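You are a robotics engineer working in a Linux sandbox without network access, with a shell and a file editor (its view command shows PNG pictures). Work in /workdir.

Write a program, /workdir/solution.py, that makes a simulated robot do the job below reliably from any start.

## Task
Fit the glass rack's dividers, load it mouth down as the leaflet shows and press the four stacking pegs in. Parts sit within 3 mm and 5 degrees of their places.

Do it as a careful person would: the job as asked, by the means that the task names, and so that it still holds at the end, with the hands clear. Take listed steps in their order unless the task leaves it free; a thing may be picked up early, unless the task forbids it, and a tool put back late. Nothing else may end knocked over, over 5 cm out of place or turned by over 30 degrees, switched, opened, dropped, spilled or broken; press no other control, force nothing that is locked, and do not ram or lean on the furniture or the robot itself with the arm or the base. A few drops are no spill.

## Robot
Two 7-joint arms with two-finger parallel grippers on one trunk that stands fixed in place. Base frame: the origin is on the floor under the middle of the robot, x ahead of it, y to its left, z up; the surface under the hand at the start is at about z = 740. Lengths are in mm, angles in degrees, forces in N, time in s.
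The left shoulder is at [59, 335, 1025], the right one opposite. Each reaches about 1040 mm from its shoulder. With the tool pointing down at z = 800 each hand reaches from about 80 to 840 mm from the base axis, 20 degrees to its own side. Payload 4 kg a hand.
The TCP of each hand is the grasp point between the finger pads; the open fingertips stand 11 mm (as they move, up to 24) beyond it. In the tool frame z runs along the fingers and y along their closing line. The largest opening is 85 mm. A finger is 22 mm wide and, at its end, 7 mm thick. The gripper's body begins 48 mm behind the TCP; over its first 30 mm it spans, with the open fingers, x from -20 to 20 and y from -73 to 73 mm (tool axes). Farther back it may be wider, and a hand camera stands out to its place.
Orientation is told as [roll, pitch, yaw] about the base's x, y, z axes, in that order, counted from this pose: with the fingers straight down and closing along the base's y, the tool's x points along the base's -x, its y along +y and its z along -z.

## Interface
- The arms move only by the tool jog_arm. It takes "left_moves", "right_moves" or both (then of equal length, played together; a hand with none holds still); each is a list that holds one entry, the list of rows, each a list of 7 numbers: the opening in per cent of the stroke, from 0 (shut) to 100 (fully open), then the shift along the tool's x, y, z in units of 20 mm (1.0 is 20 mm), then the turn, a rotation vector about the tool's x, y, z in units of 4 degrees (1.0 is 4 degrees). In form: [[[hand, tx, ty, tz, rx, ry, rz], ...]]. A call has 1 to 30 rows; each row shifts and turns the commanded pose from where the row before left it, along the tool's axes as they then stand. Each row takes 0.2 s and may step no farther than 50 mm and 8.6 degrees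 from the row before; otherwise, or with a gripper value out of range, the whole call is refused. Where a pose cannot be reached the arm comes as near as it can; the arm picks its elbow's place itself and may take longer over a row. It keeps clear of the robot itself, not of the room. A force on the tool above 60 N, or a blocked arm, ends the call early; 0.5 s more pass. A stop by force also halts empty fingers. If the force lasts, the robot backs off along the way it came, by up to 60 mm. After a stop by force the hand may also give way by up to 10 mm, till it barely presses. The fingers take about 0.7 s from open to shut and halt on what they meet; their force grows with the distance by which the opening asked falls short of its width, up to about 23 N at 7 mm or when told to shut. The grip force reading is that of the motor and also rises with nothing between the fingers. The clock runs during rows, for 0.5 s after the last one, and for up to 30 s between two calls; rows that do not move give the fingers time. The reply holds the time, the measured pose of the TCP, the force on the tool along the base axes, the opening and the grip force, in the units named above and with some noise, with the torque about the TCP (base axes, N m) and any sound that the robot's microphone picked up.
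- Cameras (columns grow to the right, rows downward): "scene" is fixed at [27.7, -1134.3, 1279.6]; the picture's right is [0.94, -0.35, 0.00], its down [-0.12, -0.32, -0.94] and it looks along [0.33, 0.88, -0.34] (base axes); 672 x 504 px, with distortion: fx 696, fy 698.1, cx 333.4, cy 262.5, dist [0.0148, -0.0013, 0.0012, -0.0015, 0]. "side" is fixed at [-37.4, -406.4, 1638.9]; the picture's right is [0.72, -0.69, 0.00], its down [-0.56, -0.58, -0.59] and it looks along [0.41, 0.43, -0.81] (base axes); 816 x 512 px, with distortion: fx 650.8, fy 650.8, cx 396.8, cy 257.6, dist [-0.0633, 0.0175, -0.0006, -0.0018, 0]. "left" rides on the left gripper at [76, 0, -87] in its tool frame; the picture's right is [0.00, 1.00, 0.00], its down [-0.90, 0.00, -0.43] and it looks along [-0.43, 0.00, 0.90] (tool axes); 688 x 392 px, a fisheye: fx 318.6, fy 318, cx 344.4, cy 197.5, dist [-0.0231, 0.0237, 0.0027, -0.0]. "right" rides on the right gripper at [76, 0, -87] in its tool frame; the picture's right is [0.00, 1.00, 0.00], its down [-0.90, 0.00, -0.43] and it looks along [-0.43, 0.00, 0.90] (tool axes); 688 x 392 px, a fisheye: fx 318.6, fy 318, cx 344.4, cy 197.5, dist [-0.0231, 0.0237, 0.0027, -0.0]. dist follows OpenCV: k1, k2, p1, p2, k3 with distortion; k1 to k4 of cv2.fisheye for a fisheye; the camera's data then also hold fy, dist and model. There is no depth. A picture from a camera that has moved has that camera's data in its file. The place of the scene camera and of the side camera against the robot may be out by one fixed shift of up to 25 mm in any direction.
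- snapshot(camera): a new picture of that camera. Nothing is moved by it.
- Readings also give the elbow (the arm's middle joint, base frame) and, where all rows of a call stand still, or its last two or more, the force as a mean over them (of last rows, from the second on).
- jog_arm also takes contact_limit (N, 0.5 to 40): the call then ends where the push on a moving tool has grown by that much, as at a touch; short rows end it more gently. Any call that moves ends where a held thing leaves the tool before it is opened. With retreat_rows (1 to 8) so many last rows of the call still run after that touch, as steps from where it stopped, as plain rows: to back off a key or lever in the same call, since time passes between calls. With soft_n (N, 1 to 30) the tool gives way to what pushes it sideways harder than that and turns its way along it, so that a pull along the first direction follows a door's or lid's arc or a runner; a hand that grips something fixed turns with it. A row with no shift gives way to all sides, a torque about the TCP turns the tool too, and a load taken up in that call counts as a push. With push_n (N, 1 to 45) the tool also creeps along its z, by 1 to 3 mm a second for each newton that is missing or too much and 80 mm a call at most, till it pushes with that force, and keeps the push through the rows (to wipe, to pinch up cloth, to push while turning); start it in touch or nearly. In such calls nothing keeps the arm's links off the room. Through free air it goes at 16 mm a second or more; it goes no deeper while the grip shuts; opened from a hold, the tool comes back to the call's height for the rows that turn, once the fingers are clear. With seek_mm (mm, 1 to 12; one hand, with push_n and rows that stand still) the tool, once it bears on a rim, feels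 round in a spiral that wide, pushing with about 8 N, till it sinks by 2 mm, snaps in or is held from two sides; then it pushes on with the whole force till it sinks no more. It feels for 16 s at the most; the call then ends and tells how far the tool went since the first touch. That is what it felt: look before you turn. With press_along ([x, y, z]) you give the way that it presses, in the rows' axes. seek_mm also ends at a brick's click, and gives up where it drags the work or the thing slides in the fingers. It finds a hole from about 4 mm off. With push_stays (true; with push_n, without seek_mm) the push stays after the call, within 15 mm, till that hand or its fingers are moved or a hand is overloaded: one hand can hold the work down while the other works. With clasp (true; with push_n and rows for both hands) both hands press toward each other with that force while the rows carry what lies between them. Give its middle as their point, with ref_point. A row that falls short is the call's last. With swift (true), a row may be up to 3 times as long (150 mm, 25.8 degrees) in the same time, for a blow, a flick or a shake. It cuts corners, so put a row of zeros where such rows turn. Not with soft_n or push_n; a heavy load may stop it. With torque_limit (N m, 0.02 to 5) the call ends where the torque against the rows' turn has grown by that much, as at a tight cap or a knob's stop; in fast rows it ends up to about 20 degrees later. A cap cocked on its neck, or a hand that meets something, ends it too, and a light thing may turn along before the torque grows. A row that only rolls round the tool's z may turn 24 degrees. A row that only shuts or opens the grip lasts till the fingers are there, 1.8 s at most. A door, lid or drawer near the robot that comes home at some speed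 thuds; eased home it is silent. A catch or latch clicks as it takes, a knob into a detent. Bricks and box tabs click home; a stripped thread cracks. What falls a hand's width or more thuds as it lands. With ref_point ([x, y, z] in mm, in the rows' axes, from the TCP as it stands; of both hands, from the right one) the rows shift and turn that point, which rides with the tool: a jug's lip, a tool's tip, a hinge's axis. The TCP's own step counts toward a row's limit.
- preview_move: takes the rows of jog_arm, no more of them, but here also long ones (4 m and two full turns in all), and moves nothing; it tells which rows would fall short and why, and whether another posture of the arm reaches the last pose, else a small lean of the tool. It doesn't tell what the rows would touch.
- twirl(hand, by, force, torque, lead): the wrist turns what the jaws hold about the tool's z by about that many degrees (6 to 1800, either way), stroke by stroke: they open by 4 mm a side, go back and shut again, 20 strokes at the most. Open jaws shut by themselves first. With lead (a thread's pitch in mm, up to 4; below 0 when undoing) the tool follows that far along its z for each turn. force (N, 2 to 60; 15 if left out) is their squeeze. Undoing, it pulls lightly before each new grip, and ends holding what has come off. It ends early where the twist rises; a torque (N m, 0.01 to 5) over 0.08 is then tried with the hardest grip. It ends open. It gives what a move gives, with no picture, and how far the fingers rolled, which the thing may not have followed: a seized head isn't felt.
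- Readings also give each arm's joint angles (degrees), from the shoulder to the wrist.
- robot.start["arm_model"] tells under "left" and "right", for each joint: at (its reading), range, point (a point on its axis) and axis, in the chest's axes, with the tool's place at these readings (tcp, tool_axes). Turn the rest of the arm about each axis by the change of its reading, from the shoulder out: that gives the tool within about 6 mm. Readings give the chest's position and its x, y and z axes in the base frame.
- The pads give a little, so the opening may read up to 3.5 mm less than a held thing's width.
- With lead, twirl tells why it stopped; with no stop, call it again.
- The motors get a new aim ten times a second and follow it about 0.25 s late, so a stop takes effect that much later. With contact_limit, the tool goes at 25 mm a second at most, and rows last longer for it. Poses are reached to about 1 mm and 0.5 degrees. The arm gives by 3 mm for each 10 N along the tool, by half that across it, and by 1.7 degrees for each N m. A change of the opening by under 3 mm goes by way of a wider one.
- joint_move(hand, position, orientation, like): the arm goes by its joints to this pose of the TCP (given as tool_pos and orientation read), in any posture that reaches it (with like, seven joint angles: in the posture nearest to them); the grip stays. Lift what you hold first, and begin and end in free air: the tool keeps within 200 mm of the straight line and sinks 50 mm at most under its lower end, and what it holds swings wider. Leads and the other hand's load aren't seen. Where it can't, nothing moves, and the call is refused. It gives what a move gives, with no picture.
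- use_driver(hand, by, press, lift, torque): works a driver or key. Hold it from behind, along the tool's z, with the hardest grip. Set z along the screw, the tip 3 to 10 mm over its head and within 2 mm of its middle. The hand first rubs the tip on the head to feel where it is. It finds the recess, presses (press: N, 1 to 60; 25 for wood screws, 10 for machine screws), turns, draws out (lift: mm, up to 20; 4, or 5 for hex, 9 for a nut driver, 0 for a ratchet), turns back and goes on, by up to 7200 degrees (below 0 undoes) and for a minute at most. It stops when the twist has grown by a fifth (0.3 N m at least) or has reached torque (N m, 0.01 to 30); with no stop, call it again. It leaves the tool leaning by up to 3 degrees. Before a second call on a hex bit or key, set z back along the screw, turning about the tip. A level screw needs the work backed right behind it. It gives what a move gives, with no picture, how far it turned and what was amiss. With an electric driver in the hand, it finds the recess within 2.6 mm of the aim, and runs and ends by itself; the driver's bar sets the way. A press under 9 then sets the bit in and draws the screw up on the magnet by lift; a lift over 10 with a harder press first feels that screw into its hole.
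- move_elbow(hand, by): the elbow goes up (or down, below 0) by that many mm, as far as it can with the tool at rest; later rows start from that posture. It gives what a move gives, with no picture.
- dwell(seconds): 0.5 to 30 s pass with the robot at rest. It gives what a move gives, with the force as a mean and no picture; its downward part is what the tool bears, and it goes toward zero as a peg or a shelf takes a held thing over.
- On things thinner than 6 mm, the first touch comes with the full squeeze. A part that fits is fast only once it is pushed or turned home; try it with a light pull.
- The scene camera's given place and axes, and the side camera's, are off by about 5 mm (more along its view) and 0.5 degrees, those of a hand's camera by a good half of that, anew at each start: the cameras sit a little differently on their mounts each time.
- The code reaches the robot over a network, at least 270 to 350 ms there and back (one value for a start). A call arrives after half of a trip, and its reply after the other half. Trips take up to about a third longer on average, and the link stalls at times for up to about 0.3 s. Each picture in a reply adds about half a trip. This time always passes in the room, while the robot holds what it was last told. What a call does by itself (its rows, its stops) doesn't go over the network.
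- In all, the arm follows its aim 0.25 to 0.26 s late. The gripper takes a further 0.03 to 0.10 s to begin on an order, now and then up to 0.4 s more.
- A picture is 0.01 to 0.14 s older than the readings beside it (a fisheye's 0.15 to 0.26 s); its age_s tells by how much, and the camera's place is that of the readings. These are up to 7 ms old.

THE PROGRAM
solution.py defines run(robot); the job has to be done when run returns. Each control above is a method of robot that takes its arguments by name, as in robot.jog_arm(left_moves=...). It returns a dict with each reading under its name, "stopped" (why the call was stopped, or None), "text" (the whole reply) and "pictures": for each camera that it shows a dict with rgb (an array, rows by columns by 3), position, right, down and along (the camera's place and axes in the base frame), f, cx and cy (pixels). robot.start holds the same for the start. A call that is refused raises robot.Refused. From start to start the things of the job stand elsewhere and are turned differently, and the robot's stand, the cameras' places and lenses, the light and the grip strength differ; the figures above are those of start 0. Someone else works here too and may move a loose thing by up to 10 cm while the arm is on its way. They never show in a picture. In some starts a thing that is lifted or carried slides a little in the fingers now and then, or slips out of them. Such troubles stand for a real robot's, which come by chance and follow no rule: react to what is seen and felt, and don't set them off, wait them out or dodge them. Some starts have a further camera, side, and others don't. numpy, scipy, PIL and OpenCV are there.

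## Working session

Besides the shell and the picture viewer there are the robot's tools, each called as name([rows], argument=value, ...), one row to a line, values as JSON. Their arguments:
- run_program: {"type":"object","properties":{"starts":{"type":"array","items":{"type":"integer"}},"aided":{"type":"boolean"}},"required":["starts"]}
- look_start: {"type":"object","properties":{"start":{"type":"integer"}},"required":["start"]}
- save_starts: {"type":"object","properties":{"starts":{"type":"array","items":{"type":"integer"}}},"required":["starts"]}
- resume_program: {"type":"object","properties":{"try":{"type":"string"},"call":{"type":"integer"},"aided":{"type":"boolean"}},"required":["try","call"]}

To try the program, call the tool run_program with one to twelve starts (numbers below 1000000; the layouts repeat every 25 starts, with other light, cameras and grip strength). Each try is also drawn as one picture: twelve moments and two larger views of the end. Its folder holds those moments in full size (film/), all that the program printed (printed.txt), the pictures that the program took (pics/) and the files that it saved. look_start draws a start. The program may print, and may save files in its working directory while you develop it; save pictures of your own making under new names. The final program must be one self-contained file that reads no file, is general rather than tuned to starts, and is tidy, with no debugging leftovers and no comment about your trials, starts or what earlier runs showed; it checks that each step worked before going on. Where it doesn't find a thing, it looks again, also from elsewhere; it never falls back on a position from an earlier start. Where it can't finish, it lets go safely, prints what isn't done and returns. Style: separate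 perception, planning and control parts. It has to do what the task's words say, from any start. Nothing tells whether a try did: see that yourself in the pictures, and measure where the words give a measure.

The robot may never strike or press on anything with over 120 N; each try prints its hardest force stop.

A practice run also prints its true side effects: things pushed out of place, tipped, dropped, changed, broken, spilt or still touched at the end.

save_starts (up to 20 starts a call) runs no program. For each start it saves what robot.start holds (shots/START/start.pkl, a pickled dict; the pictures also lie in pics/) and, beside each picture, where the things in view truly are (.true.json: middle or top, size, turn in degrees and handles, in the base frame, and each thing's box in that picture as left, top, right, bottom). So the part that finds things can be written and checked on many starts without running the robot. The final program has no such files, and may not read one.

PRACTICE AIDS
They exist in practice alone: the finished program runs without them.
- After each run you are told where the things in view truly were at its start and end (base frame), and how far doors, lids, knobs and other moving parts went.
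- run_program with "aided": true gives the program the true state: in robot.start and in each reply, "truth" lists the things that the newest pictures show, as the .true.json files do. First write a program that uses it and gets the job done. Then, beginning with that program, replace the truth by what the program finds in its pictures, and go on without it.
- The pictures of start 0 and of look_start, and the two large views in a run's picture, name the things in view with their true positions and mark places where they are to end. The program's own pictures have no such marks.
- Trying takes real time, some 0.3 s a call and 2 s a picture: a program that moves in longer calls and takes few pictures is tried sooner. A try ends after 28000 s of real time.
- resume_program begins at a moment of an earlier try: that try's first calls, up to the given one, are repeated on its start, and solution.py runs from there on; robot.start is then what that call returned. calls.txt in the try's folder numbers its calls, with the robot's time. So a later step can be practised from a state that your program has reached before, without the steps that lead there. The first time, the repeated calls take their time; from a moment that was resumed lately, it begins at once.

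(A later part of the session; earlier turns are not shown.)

View /tmp/m_side.png

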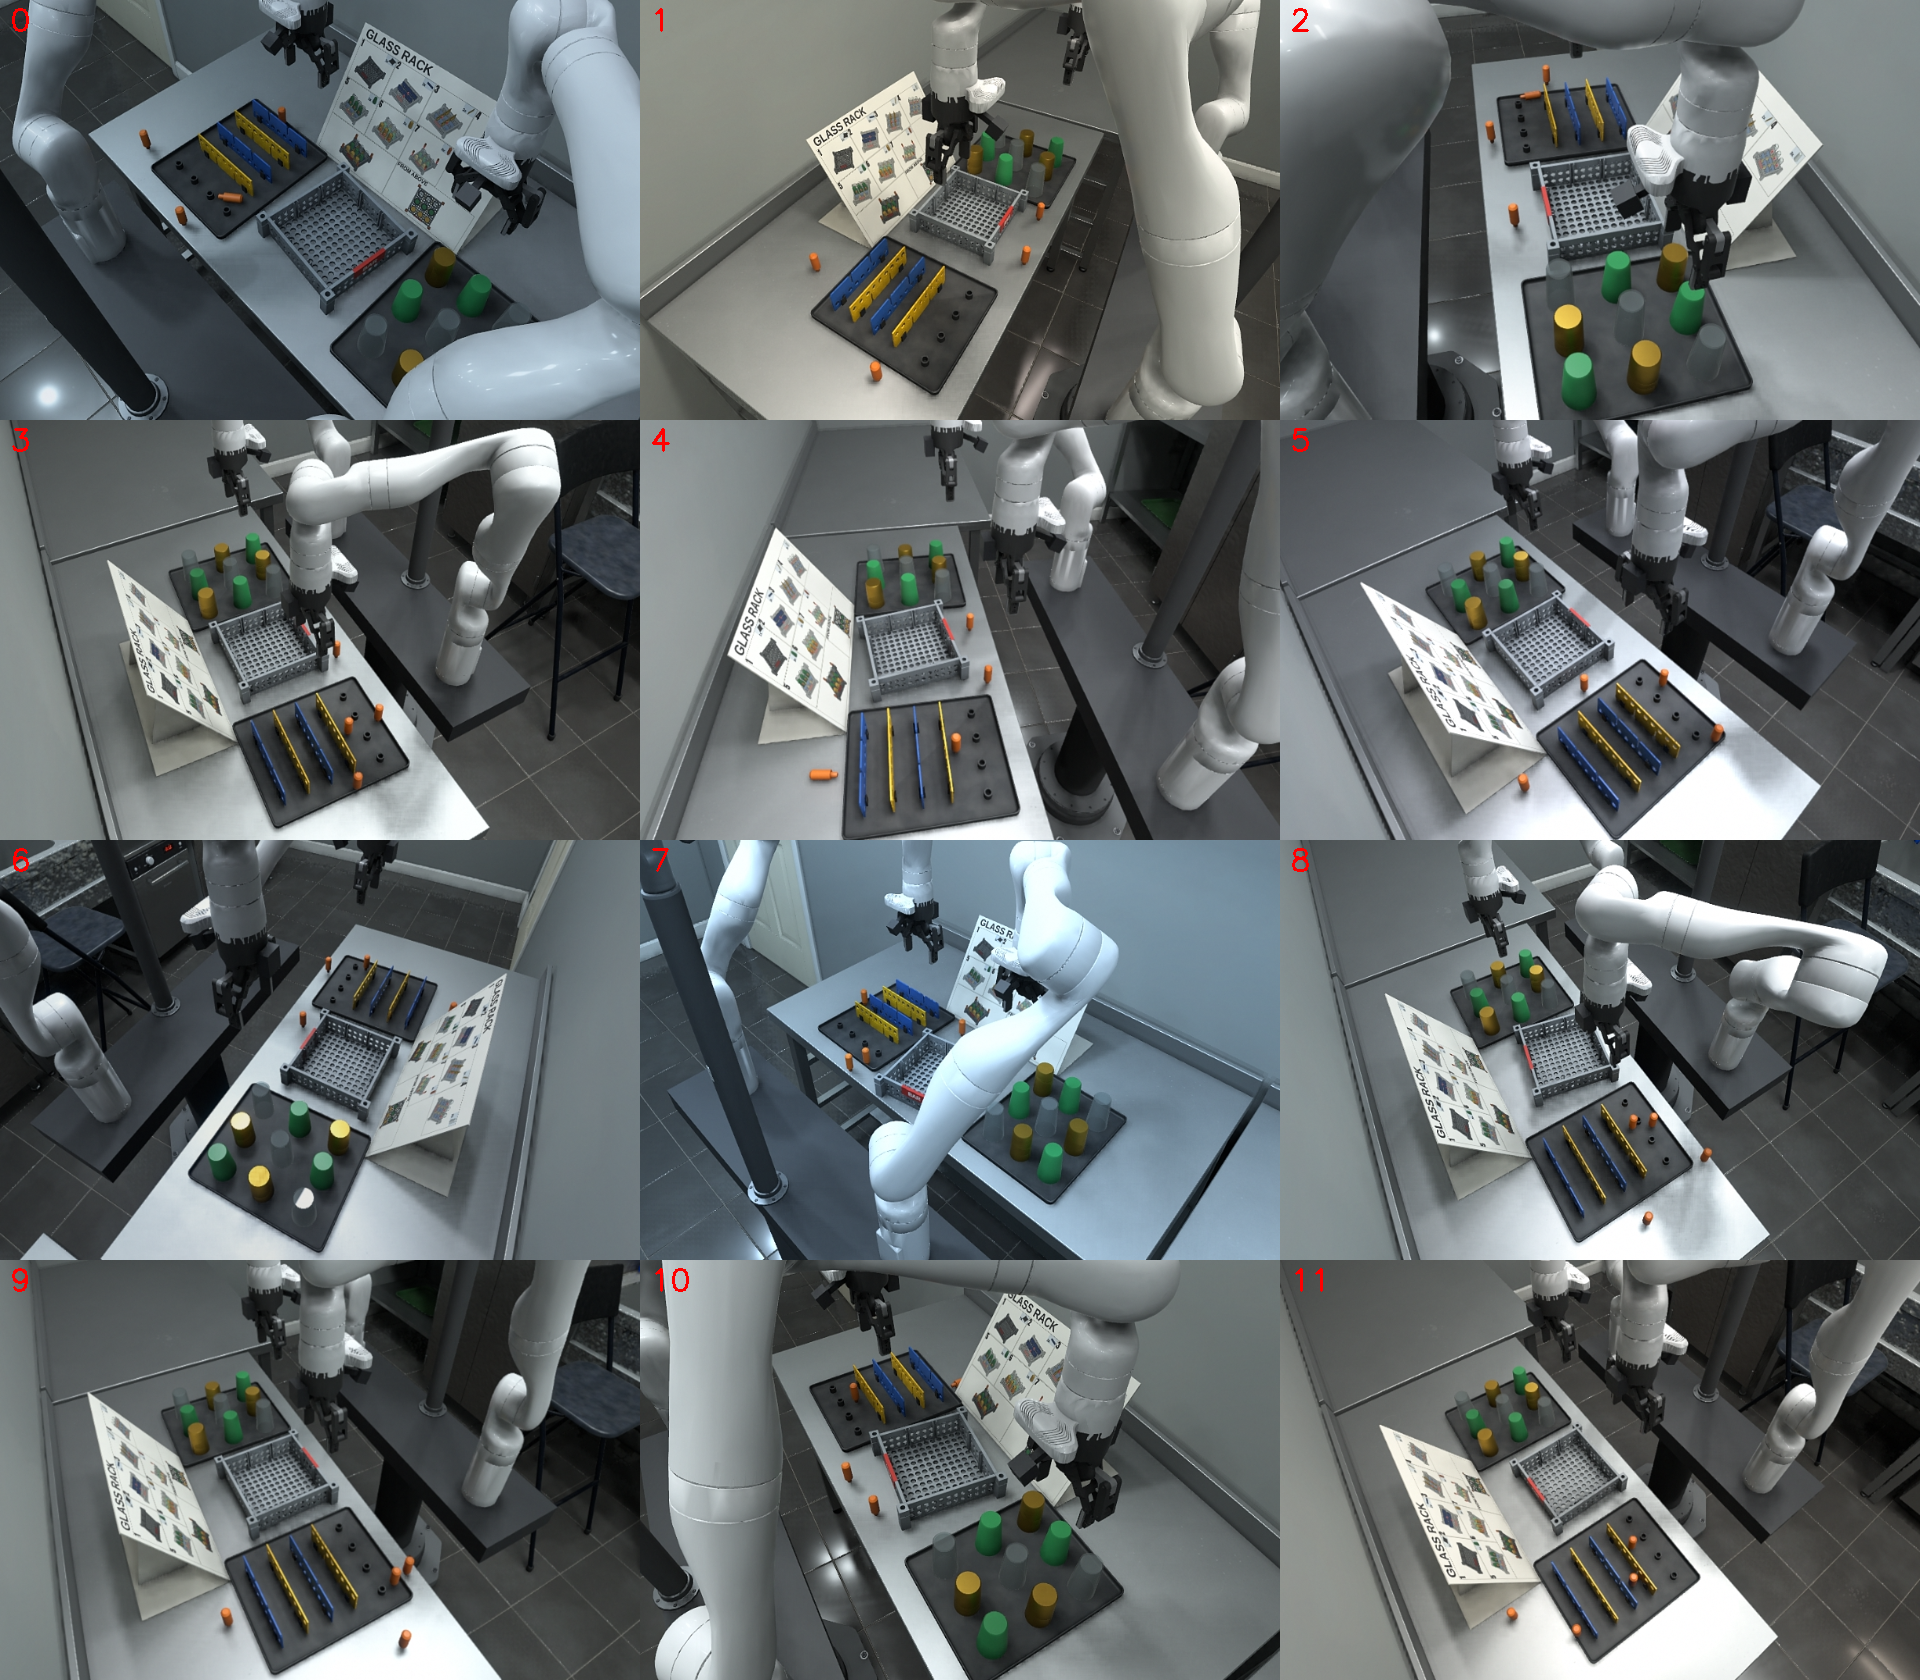

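View /tmp/m_scene.png

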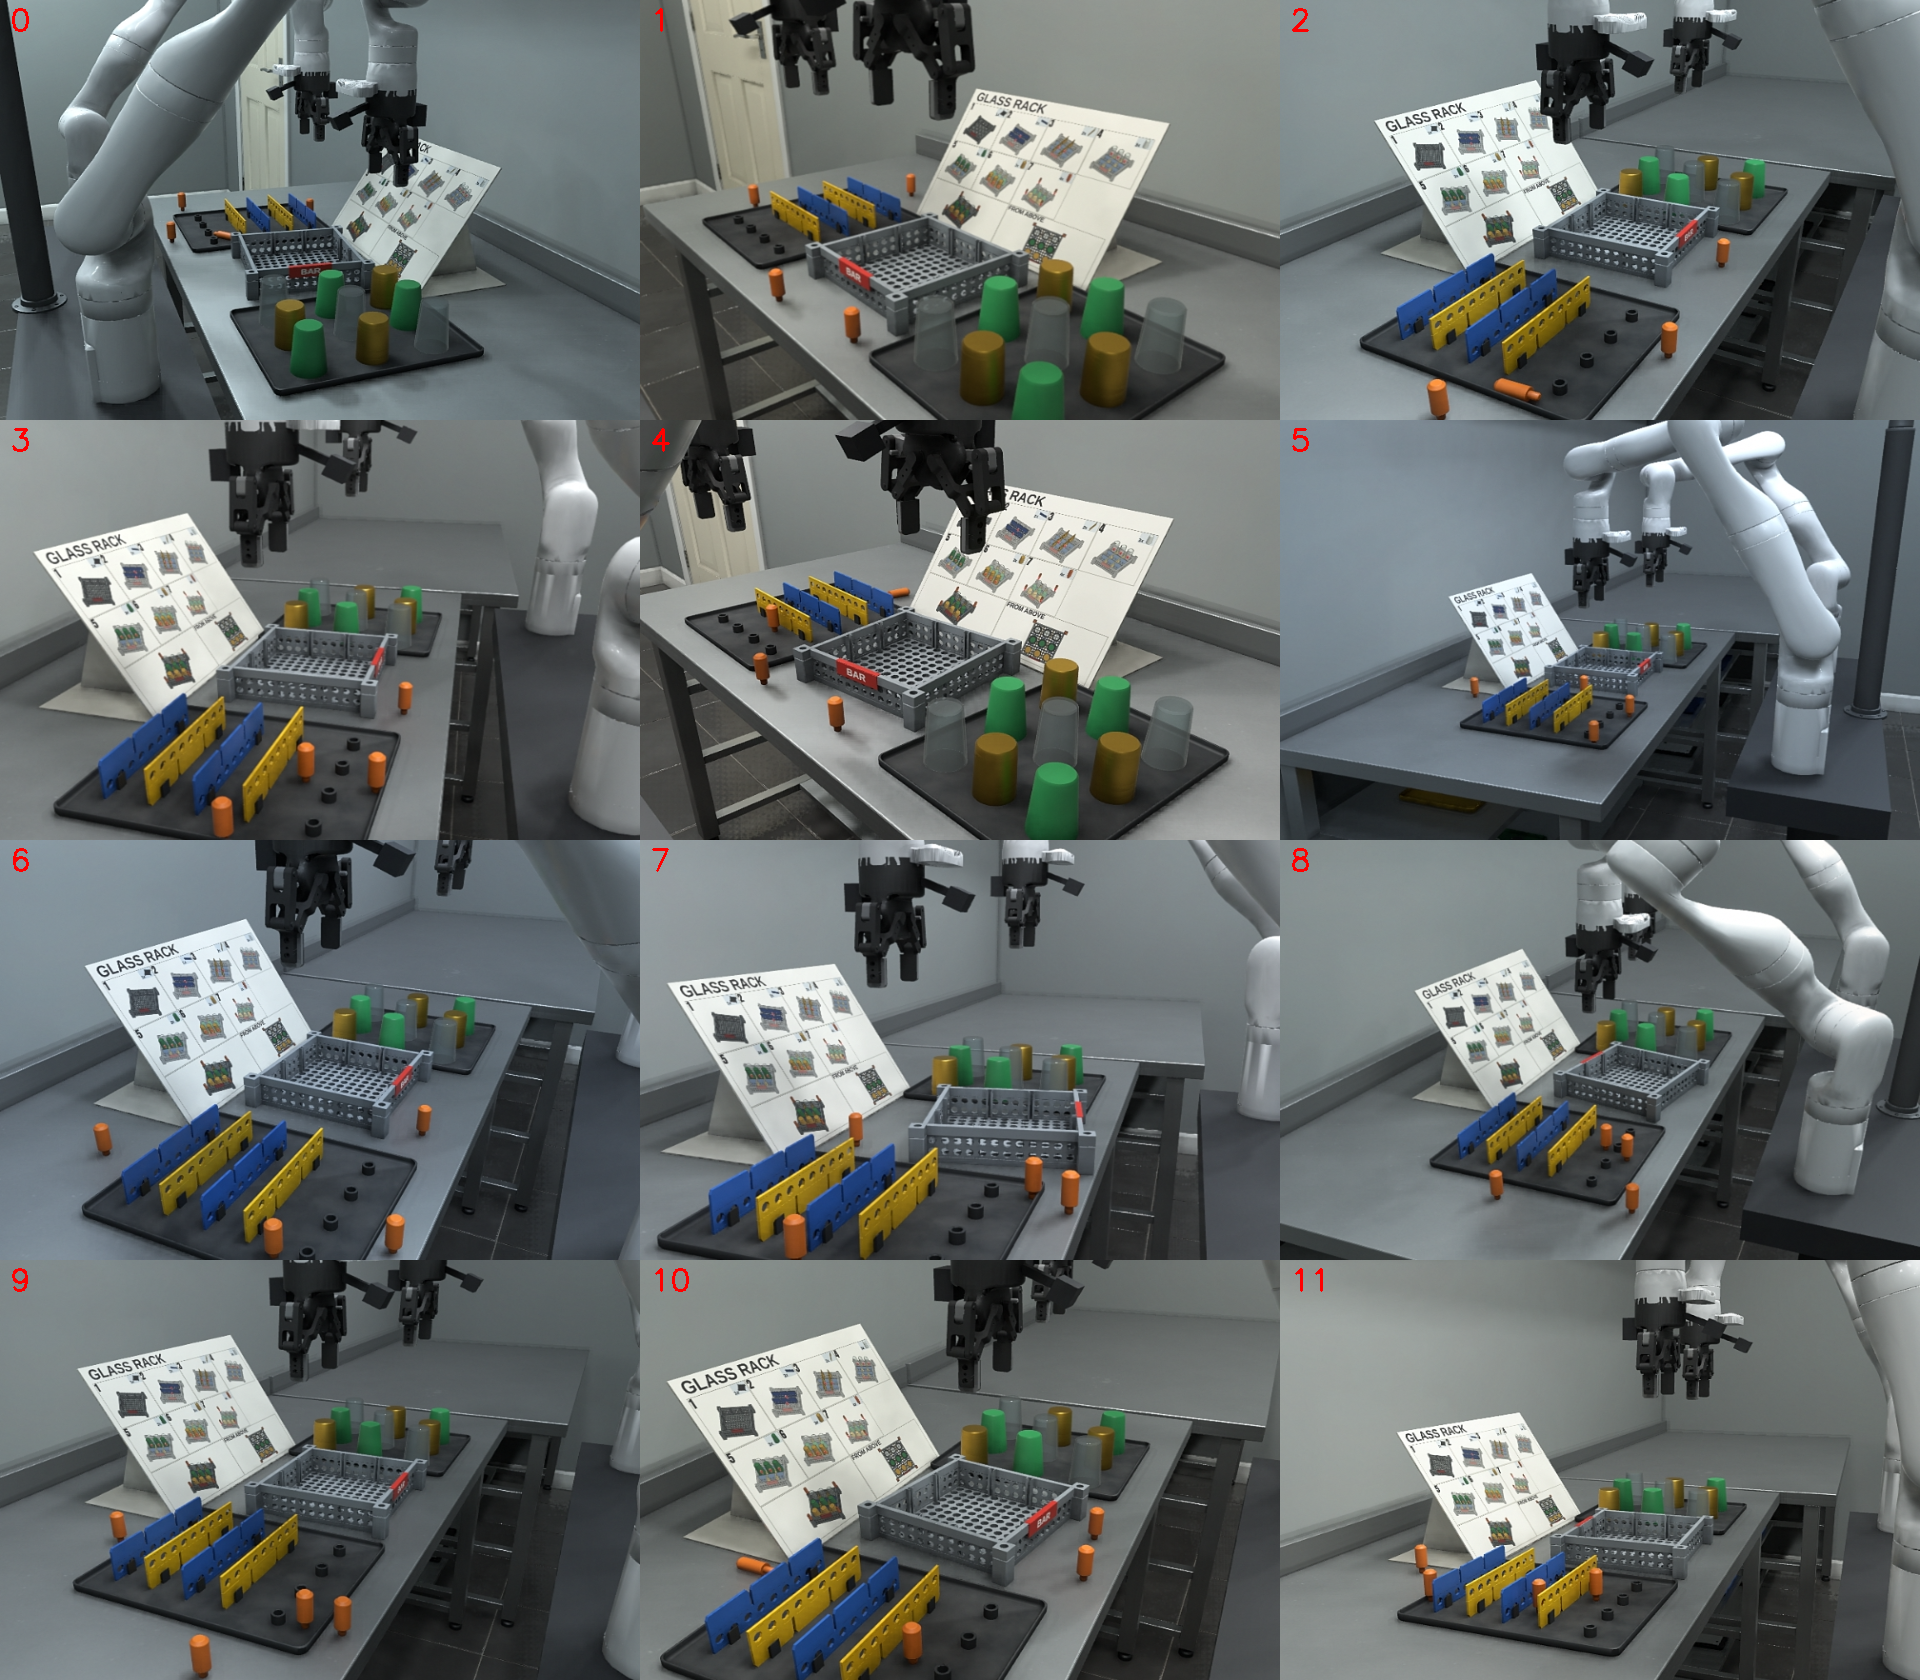

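```bash
cd /workdir; for s in 1 4 11; do python3 - <<E
import json,glob
seen={}
for f in glob.glob('shots/$s/pics/*.true.json'):
    for t in json.load(open(f))['things']:
        t.pop('box',None); seen[json.dumps(t)]=1
print($s)
for k in sorted(seen): print('  ',k)
E
done
```

```text
1
   {"name": "blue divider", "centre": [571.0, 312.0, 771.0], "size": [193.0, 3.0, 54.0], "yaw": -91.0, "tilt": 0, "foot_top_z": [744.0, 798.0]}
   {"name": "blue divider", "centre": [681.0, 310.0, 771.0], "size": [193.0, 3.0, 54.0], "yaw": -91.0, "tilt": 0, "foot_top_z": [744.0, 798.0]}
   {"name": "brass measure", "centre": [446.0, -276.0, 782.0], "size": [49.0, 48.0, 76.0], "yaw": 89.0, "tilt": 180, "foot_top_z": [744.0, 820.0]}
   {"name": "brass measure", "centre": [545.0, -361.0, 782.0], "size": [49.0, 48.0, 76.0], "yaw": 89.0, "tilt": 180, "foot_top_z": [744.0, 820.0]}
   {"name": "brass measure", "centre": [647.0, -197.0, 782.0], "size": [49.0, 48.0, 76.0], "yaw": 89.0, "tilt": 180, "foot_top_z": [744.0, 820.0]}
   {"name": "glass rack", "centre": [560.0, 0.0, 770.0], "size": [237.0, 237.0, 61.0], "yaw": -90.0, "tilt": 0, "foot_top_z": [740.0, 801.0]}
   {"name": "green beaker", "centre": [445.0, -359.0, 785.0], "size": [54.0, 53.0, 82.0], "yaw": 89.0, "tilt": 180, "foot_top_z": [744.0, 826.0]}
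   {"name": "green beaker", "centre": [547.0, -195.0, 785.0], "size": [54.0, 53.0, 82.0], "yaw": 89.0, "tilt": 180, "foot_top_z": [744.0, 826.0]}
   {"name": "green beaker", "centre": [646.0, -280.0, 785.0], "size": [54.0, 53.0, 82.0], "yaw": 89.0, "tilt": 180, "foot_top_z": [744.0, 826.0]}
   {"name": "stacking peg", "centre": [510.0, 476.0, 767.0], "size": [19.0, 19.0, 55.0], "yaw": -174.0, "tilt": 0, "foot_top_z": [740.0, 795.0]}
   {"name": "stacking peg", "centre": [796.0, 342.0, 767.0], "size": [19.0, 19.0, 55.0], "yaw": 168.0, "tilt": 0, "foot_top_z": [740.0, 795.0]}
   {"name": "tasting glass", "centre": [447.0, -193.0, 788.0], "size": [52.0, 51.0, 88.0], "yaw": 89.0, "tilt": 180, "foot_top_z": [744.0, 832.0]}
   {"name": "tasting glass", "centre": [546.0, -278.0, 788.0], "size": [52.0, 51.0, 88.0], "yaw": 89.0, "tilt": 180, "foot_top_z": [744.0, 832.0]}
   {"name": "tasting glass", "centre": [645.0, -363.0, 788.0], "size": [52.0, 51.0, 88.0], "yaw": 89.0, "tilt": 180, "foot_top_z": [744.0, 832.0]}
   {"name": "yellow divider", "centre": [516.0, 313.0, 771.0], "size": [193.0, 3.0, 54.0], "yaw": -91.0, "tilt": 0, "foot_top_z": [744.0, 798.0]}
   {"name": "yellow divider", "centre": [626.0, 311.0, 771.0], "size": [193.0, 3.0, 54.0], "yaw": -91.0, "tilt": 0, "foot_top_z": [744.0, 798.0]}
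4
   {"name": "blue divider", "centre": [570.0, 195.0, 771.0], "size": [193.0, 3.0, 54.0], "yaw": -90.0, "tilt": 0, "foot_top_z": [744.0, 798.0]}
   {"name": "blue divider", "centre": [680.0, 195.0, 771.0], "size": [193.0, 3.0, 54.0], "yaw": -90.0, "tilt": 0, "foot_top_z": [744.0, 798.0]}
   {"name": "brass measure", "centre": [455.0, -395.0, 782.0], "size": [49.0, 48.0, 76.0], "yaw": 90.0, "tilt": 180, "foot_top_z": [744.0, 820.0]}
   {"name": "brass measure", "centre": [555.0, -478.0, 782.0], "size": [49.0, 48.0, 76.0], "yaw": 90.0, "tilt": 180, "foot_top_z": [744.0, 820.0]}
   {"name": "brass measure", "centre": [655.0, -312.0, 782.0], "size": [49.0, 48.0, 76.0], "yaw": 90.0, "tilt": 180, "foot_top_z": [744.0, 820.0]}
   {"name": "glass rack", "centre": [567.0, -98.0, 770.0], "size": [237.0, 237.0, 61.0], "yaw": -80.0, "tilt": 0, "foot_top_z": [740.0, 801.0]}
   {"name": "green beaker", "centre": [455.0, -478.0, 785.0], "size": [54.0, 53.0, 82.0], "yaw": 90.0, "tilt": 180, "foot_top_z": [744.0, 826.0]}
   {"name": "green beaker", "centre": [555.0, -312.0, 785.0], "size": [54.0, 53.0, 82.0], "yaw": 90.0, "tilt": 180, "foot_top_z": [744.0, 826.0]}
   {"name": "green beaker", "centre": [655.0, -395.0, 785.0], "size": [54.0, 53.0, 82.0], "yaw": 90.0, "tilt": 180, "foot_top_z": [744.0, 826.0]}
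   {"name": "stacking peg", "centre": [388.0, 18.0, 767.0], "size": [19.0, 19.0, 55.0], "yaw": 75.0, "tilt": 0, "foot_top_z": [740.0, 795.0]}
   {"name": "stacking peg", "centre": [762.0, 201.0, 749.0], "size": [19.0, 19.0, 55.0], "yaw": 83.0, "tilt": 90, "foot_top_z": [736.0, 762.0]}
   {"name": "tasting glass", "centre": [455.0, -312.0, 788.0], "size": [52.0, 51.0, 88.0], "yaw": 90.0, "tilt": 180, "foot_top_z": [744.0, 832.0]}
   {"name": "tasting glass", "centre": [555.0, -395.0, 788.0], "size": [52.0, 51.0, 88.0], "yaw": 90.0, "tilt": 180, "foot_top_z": [744.0, 832.0]}
   {"name": "tasting glass", "centre": [655.0, -478.0, 788.0], "size": [52.0, 51.0, 88.0], "yaw": 90.0, "tilt": 180, "foot_top_z": [744.0, 832.0]}
   {"name": "yellow divider", "centre": [515.0, 195.0, 771.0], "size": [193.0, 3.0, 54.0], "yaw": -90.0, "tilt": 0, "foot_top_z": [744.0, 798.0]}
   {"name": "yellow divider", "centre": [625.0, 195.0, 771.0], "size": [193.0, 3.0, 54.0], "yaw": -90.0, "tilt": 0, "foot_top_z": [744.0, 798.0]}
11
   {"name": "blue divider", "centre": [576.0, 299.0, 771.0], "size": [193.0, 3.0, 54.0], "yaw": -91.0, "tilt": 0, "foot_top_z": [744.0, 798.0]}
   {"name": "blue divider", "centre": [686.0, 298.0, 771.0], "size": [193.0, 3.0, 54.0], "yaw": -91.0, "tilt": 0, "foot_top_z": [744.0, 798.0]}
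   {"name": "brass measure", "centre": [455.0, -289.0, 782.0], "size": [49.0, 48.0, 76.0], "yaw": 89.0, "tilt": 180, "foot_top_z": [744.0, 820.0]}
   {"name": "brass measure", "centre": [554.0, -373.0, 782.0], "size": [49.0, 48.0, 76.0], "yaw": 89.0, "tilt": 180, "foot_top_z": [744.0, 820.0]}
   {"name": "brass measure", "centre": [656.0, -209.0, 782.0], "size": [49.0, 48.0, 76.0], "yaw": 89.0, "tilt": 180, "foot_top_z": [744.0, 820.0]}
   {"name": "glass rack", "centre": [517.0, 15.0, 770.0], "size": [237.0, 237.0, 61.0], "yaw": 91.0, "tilt": 0, "foot_top_z": [740.0, 801.0]}
   {"name": "green beaker", "centre": [454.0, -372.0, 785.0], "size": [54.0, 53.0, 82.0], "yaw": 89.0, "tilt": 180, "foot_top_z": [744.0, 826.0]}
   {"name": "green beaker", "centre": [556.0, -207.0, 785.0], "size": [54.0, 53.0, 82.0], "yaw": 89.0, "tilt": 180, "foot_top_z": [744.0, 826.0]}
   {"name": "green beaker", "centre": [655.0, -292.0, 785.0], "size": [54.0, 53.0, 82.0], "yaw": 89.0, "tilt": 180, "foot_top_z": [744.0, 826.0]}
   {"name": "stacking peg", "centre": [492.0, 272.0, 771.0], "size": [19.0, 19.0, 55.0], "yaw": 72.0, "tilt": 0, "foot_top_z": [744.0, 799.0]}
   {"name": "stacking peg", "centre": [718.0, 359.0, 771.0], "size": [19.0, 19.0, 55.0], "yaw": -89.0, "tilt": 0, "foot_top_z": [744.0, 799.0]}
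   {"name": "tasting glass", "centre": [456.0, -206.0, 788.0], "size": [52.0, 51.0, 88.0], "yaw": 89.0, "tilt": 180, "foot_top_z": [744.0, 832.0]}
   {"name": "tasting glass", "centre": [555.0, -290.0, 788.0], "size": [52.0, 51.0, 88.0], "yaw": 89.0, "tilt": 180, "foot_top_z": [744.0, 832.0]}
   {"name": "tasting glass", "centre": [654.0, -375.0, 788.0], "size": [52.0, 51.0, 88.0], "yaw": 89.0, "tilt": 180, "foot_top_z": [744.0, 832.0]}
   {"name": "yellow divider", "centre": [521.0, 300.0, 771.0], "size": [193.0, 3.0, 54.0], "yaw": -91.0, "tilt": 0, "foot_top_z": [744.0, 798.0]}
   {"name": "yellow divider", "centre": [631.0, 299.0, 771.0], "size": [193.0, 3.0, 54.0], "yaw": -91.0, "tilt": 0, "foot_top_z": [744.0, 798.0]}
```

```bash
mkdir -p /workdir/dev; cd /workdir; cat > dev/lib0.py <<'E'
import numpy as np, cv2, pickle, time
from scipy.spatial.transform import Rotation as Rot
R0=np.diag([-1.,1.,-1.])
def rpy2R(o): return Rot.from_euler('xyz',o,degrees=True).as_matrix()@R0
def R2rpy(R): return Rot.from_matrix(R@R0).as_euler('xyz',degrees=True)
class Arm:
    def __init__(s,robot,side):
        s.robot=robot; s.side=side; s.grip=100.; s.read(robot.start); s.p=s.mp.copy(); s.R=s.mR.copy()
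    def read(s,r):
        s.r=r; s.mp=np.array(r[s.side+'_tool_pos'],float); s.mR=rpy2R(r[s.side+'_orientation'])
        s.F=np.array(r[s.side+'_ft_force']); s.w=r[s.side+'_grip_width']
    def rows(s,p,R,step=45,ang=8,n=None):
        rv=Rot.from_matrix(s.R.T@R).as_rotvec(degrees=True)
        d=p-s.p
        n=n or max(1,int(np.ceil(max(np.linalg.norm(d)/step,np.linalg.norm(rv)/ang))))
        out=[];Rc=s.R
        for i in range(n):
            out.append([s.grip,*(Rc.T@d/n/20),*(rv/n/4)])
            Rc=Rc@Rot.from_rotvec(rv/n,degrees=True).as_matrix()
        s.p=np.array(p,float); s.R=R
        return [[float(v) for v in r] for r in out]
    def jog(s,rows,**kw):
        for i in range(0,len(rows),30):
            r=s.robot.jog_arm(**{s.side+'_moves':[rows[i:i+30]]},**kw); s.read(r)
            if r['stopped']: print('STOP',r['stopped']); break
        return r
    def go(s,p,o=None,step=45,ang=8,hold=0,**kw):
        R=s.R if o is None else (rpy2R(o) if np.ndim(o)==1 else o)
        rows=s.rows(np.array(p,float),R,step,ang)+[[s.grip,0,0,0,0,0,0]]*hold
        r=s.jog(rows,**kw)
        print(s.side,'t',r['time'],'cmd',s.p.round(1),'got',s.mp,R2rpy(s.mR).round(1),'F',s.F,'w',s.w,'j',r[s.side+'_joint angles'],list(r['pictures']) if r.get('pictures') else '')
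        return r
    def setgrip(s,g):
        s.grip=float(g); r=s.jog([[s.grip,0,0,0,0,0,0]]*2); print('grip',g,s.w,r[s.side+'_finger_force']); return r
    def snap(s,name,cam=None):
        cam=cam or s.side
        r=s.robot.snapshot(camera=cam); pic=r['pictures'][cam]
        pickle.dump((pic,{k:v for k,v in r.items() if k!='pictures'}),open(name+'.pkl','wb'))
        cv2.imwrite(name+'.png',pic['rgb'][...,::-1]); return pic
E
cat > dev/e1.py <<'E'
def run(robot):
    print([a for a in dir(robot) if not a.startswith('_')])
    print(robot.start.get('truth'))
    L=Arm(robot,'left'); R=Arm(robot,'right')
    r=R.go([450,-380,1050],[0,0,0],hold=1)
    print(r['text']); print(r.keys())
    L.go([560,0,960],[0,0,0],hold=1); L.snap('a_rack')
    L.go([600,0,900],[0,20,0],hold=1); L.snap('a_rack2')
    L.go([580,0,1000],[0,0,0],hold=1)
    for i,(y,z) in enumerate([(90,960),(0,960),(-90,960),(70,880),(-70,880)]):
        L.go([640 if z>900 else 620,y,z],[0,-20,0],hold=1); L.snap('a_leaf%d'%i)
    L.go([580,0,1000],[0,0,0],hold=1)
    L.go([600,310,960],[0,20,0],hold=1); L.snap('a_div')
    L.go([480,310,880],[0,-15,0],hold=1); L.snap('a_div2')
    R.go([600,-280,980],[0,20,0],hold=1); r=R.snap('a_gl')
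E
cat dev/lib0.py dev/e1.py > solution.py
```

```text
(no output)
```

run_program(starts=[1], aided=true)

```text
start 1: the program ran to its end; ended at 31 s after 23 calls; force stops 0; side effects: none; picture: runs/003_start1/film.png
truly, at the start (base frame, mm): glass rack middle [560.0, 0.0, 770.0], turned -90.0 degrees; blue divider middle [681.0, 310.0, 771.0], turned -91.0 degrees; yellow divider middle [626.0, 311.0, 771.0], turned -91.0 degrees; blue divider middle [571.0, 312.0, 771.0], turned -91.0 degrees; yellow divider middle [516.0, 313.0, 771.0], turned -91.0 degrees; brass measure middle [647.0, -197.0, 782.0], turned 89.0 degrees; brass measure middle [545.0, -361.0, 782.0], turned 89.0 degrees; brass measure middle [446.0, -276.0, 782.0], turned 89.0 degrees; green beaker middle [646.0, -280.0, 785.0], turned 89.0 degrees; green beaker middle [547.0, -195.0, 785.0], turned 89.0 degrees; green beaker middle [445.0, -359.0, 785.0], turned 89.0 degrees; tasting glass middle [447.0, -193.0, 788.0], turned 89.0 degrees; tasting glass middle [546.0, -278.0, 788.0], turned 89.0 degrees; tasting glass middle [645.0, -363.0, 788.0], turned 89.0 degrees; stacking peg middle [796.0, 342.0, 767.0], turned 168.0 degrees; stacking peg middle [510.0, 476.0, 767.0], turned -174.0 degrees
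truly, at the end (base frame, mm): glass rack middle [560.0, 0.0, 770.0], turned -90.0 degrees; blue divider middle [681.0, 310.0, 771.0], turned -91.0 degrees; yellow divider middle [626.0, 311.0, 771.0], turned -91.0 degrees; blue divider middle [571.0, 312.0, 771.0], turned -91.0 degrees; yellow divider middle [516.0, 313.0, 771.0], turned -91.0 degrees; brass measure middle [647.0, -197.0, 782.0], turned 89.0 degrees; brass measure middle [545.0, -361.0, 782.0], turned 89.0 degrees; brass measure middle [446.0, -276.0, 782.0], turned 89.0 degrees; green beaker middle [646.0, -280.0, 785.0], turned 89.0 degrees; green beaker middle [547.0, -195.0, 785.0], turned 89.0 degrees; green beaker middle [445.0, -359.0, 785.0], turned 89.0 degrees; tasting glass middle [447.0, -193.0, 788.0], turned 89.0 degrees; tasting glass middle [546.0, -278.0, 788.0], turned 89.0 degrees; tasting glass middle [645.0, -363.0, 788.0], turned 89.0 degrees; stacking peg middle [796.0, 342.0, 767.0], turned 168.0 degrees; stacking peg middle [510.0, 476.0, 767.0], turned -174.0 degrees
6]
right_elbow: [159.1, -493.8, 1401.2]
right joints allow a turn about the tool's z of: [360.0, -50.0]
chest position: [0.2, -0.1, 1024.9]
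chest axes: [[1.0, -0.0001, 0.0], [0.0001, 1.0, 0.0], [0.0, 0.0, 1.0]]
dict_keys(['stopped', 'text', 'time', 'left_tool_pos', 'left_orientation', 'left_ft_force', 'left_wrist_torque', 'left_grip_width', 'left_finger_force', 'left_joint angles', 'left_elbow', 'right_tool_pos', 'right_orientation', 'right_ft_force', 'right_wrist_torque', 'right_grip_width', 'right_finger_force', 'right_joint angles', 'right_elbow', "right joints allow a turn about the tool's z of", 'chest position', 'chest axes', 'truth', 'pictures'])
left t 3.9 cmd [560.   0. 960.] got [560.   -1.6 959.4] [0. 0. 0.] F [ 0.  -0.3  1.1] w 85.2 j [20.6, 47.3, -31.1, 56.2, 22.5, 81.6, 133.6] 
left t 6.2 cmd [600.   0. 900.] got [595.   -1.  906.4] [-0.2 17.9  0.1] F [ 0.4 -0.4 -0.3] w 85.2 j [25.6, 73.2, -30.2, 9.2, 19.2, 113.9, 146.7] 
left t 8.6 cmd [ 580.    0. 1000.] got [ 5.7250e+02 -2.0000e-01  1.0058e+03] [ 0.  -2.1 -0.2] F [ 0.2  0.9 -1. ] w 85.2 j [21.8, 45.9, -30.3, 49.7, 22.7, 87.2, 135.8] 
left t 10.3 cmd [640.  90. 960.] got [633.   89.1 967.8] [ -0.2 -22.1   0. ] F [-0.4  0.1  0.1] w 85.2 j [11.5, 35.7, -27.7, 79.9, 34.8, 52.7, 130.1] 
left t 12.5 cmd [640.   0. 960.] got [633.1  -1.  967.5] [ -0.1 -22.1  -0. ] F [ 0.  -0.5  0. ] w 85.2 j [22.6, 41.8, -26.2, 68.3, 36.6, 59.8, 124.6] 
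left t 14.6 cmd [640. -90. 960.] got [633.7 -91.2 967.8] [ -0.1 -22.1  -0. ] F [-0.4  0.1 -0.7] w 85.2 j [33.0, 50.0, -24.8, 51.3, 37.5, 68.9, 122.9] 
left t 17.1 cmd [620.  70. 880.] got [616.3  69.1 886.7] [ -0.2 -22.1   0. ] F [-0.5 -0.3 -0.3] w 85.2 j [16.4, 40.1, -23.5, 87.7, 41.3, 42.2, 119.4] 
left t 19.6 cmd [620. -70. 880.] got [616.7 -70.9 886.1] [ -0.1 -22.1  -0. ] F [-0.2  0.5  1. ] w 85.2 j [31.3, 50.0, -23.0, 67.1, 40.8, 55.0, 114.8] 
left t 22.1 cmd [ 580.    0. 1000.] got [ 5.7140e+02 -6.0000e-01  1.0066e+03] [-0.1 -2.3 -0.2] F [-1.3  0.5  1. ] w 85.2 j [20.9, 46.2, -33.0, 50.0, 24.7, 87.3, 134.6] 
left t 24.6 cmd [600. 310. 960.] got [594.9 309.5 965.9] [ 0.  17.8 -0.2] F [-0.1  1.2 -0.6] w 85.2 j [-9.7, 52.7, -33.5, 47.3, 21.7, 102.8, 165.6] 
left t 27.6 cmd [480. 310. 880.] got [477.1 309.6 881.4] [  0.  -17.3  -0.1] F [-0.5  0.6 -0.5] w 85.2 j [-38.6, 30.1, -57.3, 122.3, 55.8, 34.8, 123.5] 
right t 30.2 cmd [ 600. -280.  980.] got [ 600.8 -279.7  981. ] [ 0.  20.  -0.1] F [-0.1 -0.5  0.1] w 85.3 j [-9.4, 60.3, -55.6, 37.7, 38.3, 113.9, 156.9]
```

```bash
cd /workdir; ls -R runs/003_start1 | head -70; head -c 3000 runs/003_start1/printed.txt | cut -c1-600; cat runs/003_start1/calls.txt | head -8 | cut -c1-200
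```

```text
runs/003_start1:
a_div.pkl
a_div.png
a_div2.pkl
a_div2.png
a_gl.pkl
a_gl.png
a_leaf0.pkl
a_leaf0.png
a_leaf1.pkl
a_leaf1.png
a_leaf2.pkl
a_leaf2.png
a_leaf3.pkl
a_leaf3.png
a_leaf4.pkl
a_leaf4.png
a_rack.pkl
a_rack.png
a_rack2.pkl
a_rack2.png
calls.txt
film
film.png
pics
printed.txt
solution.py

runs/003_start1/film:
00_0s.png
01_6s.png
02_6s.png
03_13s.png
04_13s.png
05_20s.png
06_20s.png
07_25s.png
08_25s.png
09_31s.png
10_31s.png
11_31s.png

runs/003_start1/pics:
000_left.json
000_left.png
000_right.json
000_right.png
000_scene.json
000_scene.png
000_side.json
000_side.png
003_left.json
003_left.png
006_left.json
006_left.png
009_left.json
009_left.png
012_left.json
012_left.png
014_left.json
014_left.png
016_left.json
016_left.png
019_left.json
019_left.png
022_left.json
022_left.png
025_left.json
025_left.png
027_right.json
['Refused', 'start']
[{'name': 'glass rack', 'centre': [560.0, 0.0, 770.0], 'size': [237.0, 237.0, 61.0], 'yaw': -90.0, 'tilt': 0, 'foot_top_z': [740.0, 801.0]}, {'name': 'blue divider', 'centre': [681.0, 310.0, 771.0], 'size': [193.0, 3.0, 54.0], 'yaw': -91.0, 'tilt': 0, 'foot_top_z': [744.0, 798.0]}, {'name': 'yellow divider', 'centre': [626.0, 311.0, 771.0], 'size': [193.0, 3.0, 54.0], 'yaw': -91.0, 'tilt': 0, 'foot_top_z': [744.0, 798.0]}, {'name': 'blue divider', 'centre': [571.0, 312.0, 771.0], 'size': [193.0, 3.0, 54.0], 'yaw': -91.0, 'tilt': 0, 'foot_top_z': [744.0, 798.0]}, {'name': 'yellow divider', 'cen
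right t 1.8 cmd [ 450. -380. 1050.] got [ 451.  -381.  1050.9] [0.1 0.  0. ] F [ 0.4  0.6 -0.5] w 85.3 j [-55.5, 27.5, -73.1, 90.1, 26.4, 82.1, 160.6] 
time: 1.8
left_tool_pos: [507.5, 193.5, 1052.9]
left_orientation: [0.0, 0.0, 0.1]
left_ft_force: [-0.1, 0.6, -0.4]
left_wrist_torque: [0.02, 0.02, 0.0]
left_grip_width: 85.2
left_finger_force: 0.0
left_joint angles: [-5.0, 25.9, -35.0, 76.7, 14.6, 81.9, 150.6]
left_elbow: [239.5, 354.0, 1406.6]
right_tool_pos: [451.0, -381.0, 1050.9]
right_orientation: [0.1, 0.0, 0.0]
right_ft_force: [0.4, 0.6, -0.5]
right_wrist_torque: [0.0, -0.01, 0.0]
right_grip_width: 85.3
right_finger_force: 0.0
right_joint angles: [-55.5, 27.5, -73.
1 1.8 s jog_arm
2 3.9 s jog_arm
3 4.3 s snapshot
4 6.2 s jog_arm
5 6.5 s snapshot
6 8.6 s jog_arm
7 10.3 s jog_arm
8 10.7 s snapshot
```

```bash
cd /workdir; cat > dev/mont.py <<'E'
import sys,cv2,numpy as np
# mont.py out cols scale files...
out=sys.argv[1]; cols=int(sys.argv[2]); sc=float(sys.argv[3]); ims=[]
for f in sys.argv[4:]:
    rot=f.endswith('@'); f=f.rstrip('@')
    crop=None
    if ':' in f: f,c=f.split(':'); crop=list(map(int,c.split(',')))
    im=cv2.imread(f)
    if crop: im=im[crop[1]:crop[3],crop[0]:crop[2]]
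    if rot: im=im[::-1,::-1]
    im=cv2.resize(im,None,fx=sc,fy=sc,interpolation=cv2.INTER_CUBIC if sc>1 else cv2.INTER_AREA)
    cv2.putText(im,f.split('/')[-1][:-4],(4,14),0,.45,(0,0,255),1); ims.append(im)
h=max(i.shape[0] for i in ims); w=max(i.shape[1] for i in ims)
ims=[np.pad(i,((0,h-i.shape[0]),(0,w-i.shape[1]),(0,0))) for i in ims]
while len(ims)%cols: ims.append(np.zeros_like(ims[0]))
cv2.imwrite(out,np.vstack([np.hstack(ims[i:i+cols]) for i in range(0,len(ims),cols)]))
E
d=runs/003_start1; python3 dev/mont.py /tmp/m.png 2 1.3 $d/a_leaf0.png@ $d/a_leaf1.png@ $d/a_leaf3.png@ $d/a_leaf4.png@;  python3 dev/mont.py /tmp/m2.png 2 1.3 $d/a_rack.png@ $d/a_rack2.png@ $d/a_div.png@ $d/a_div2.png@
```

```text
(no output)
```

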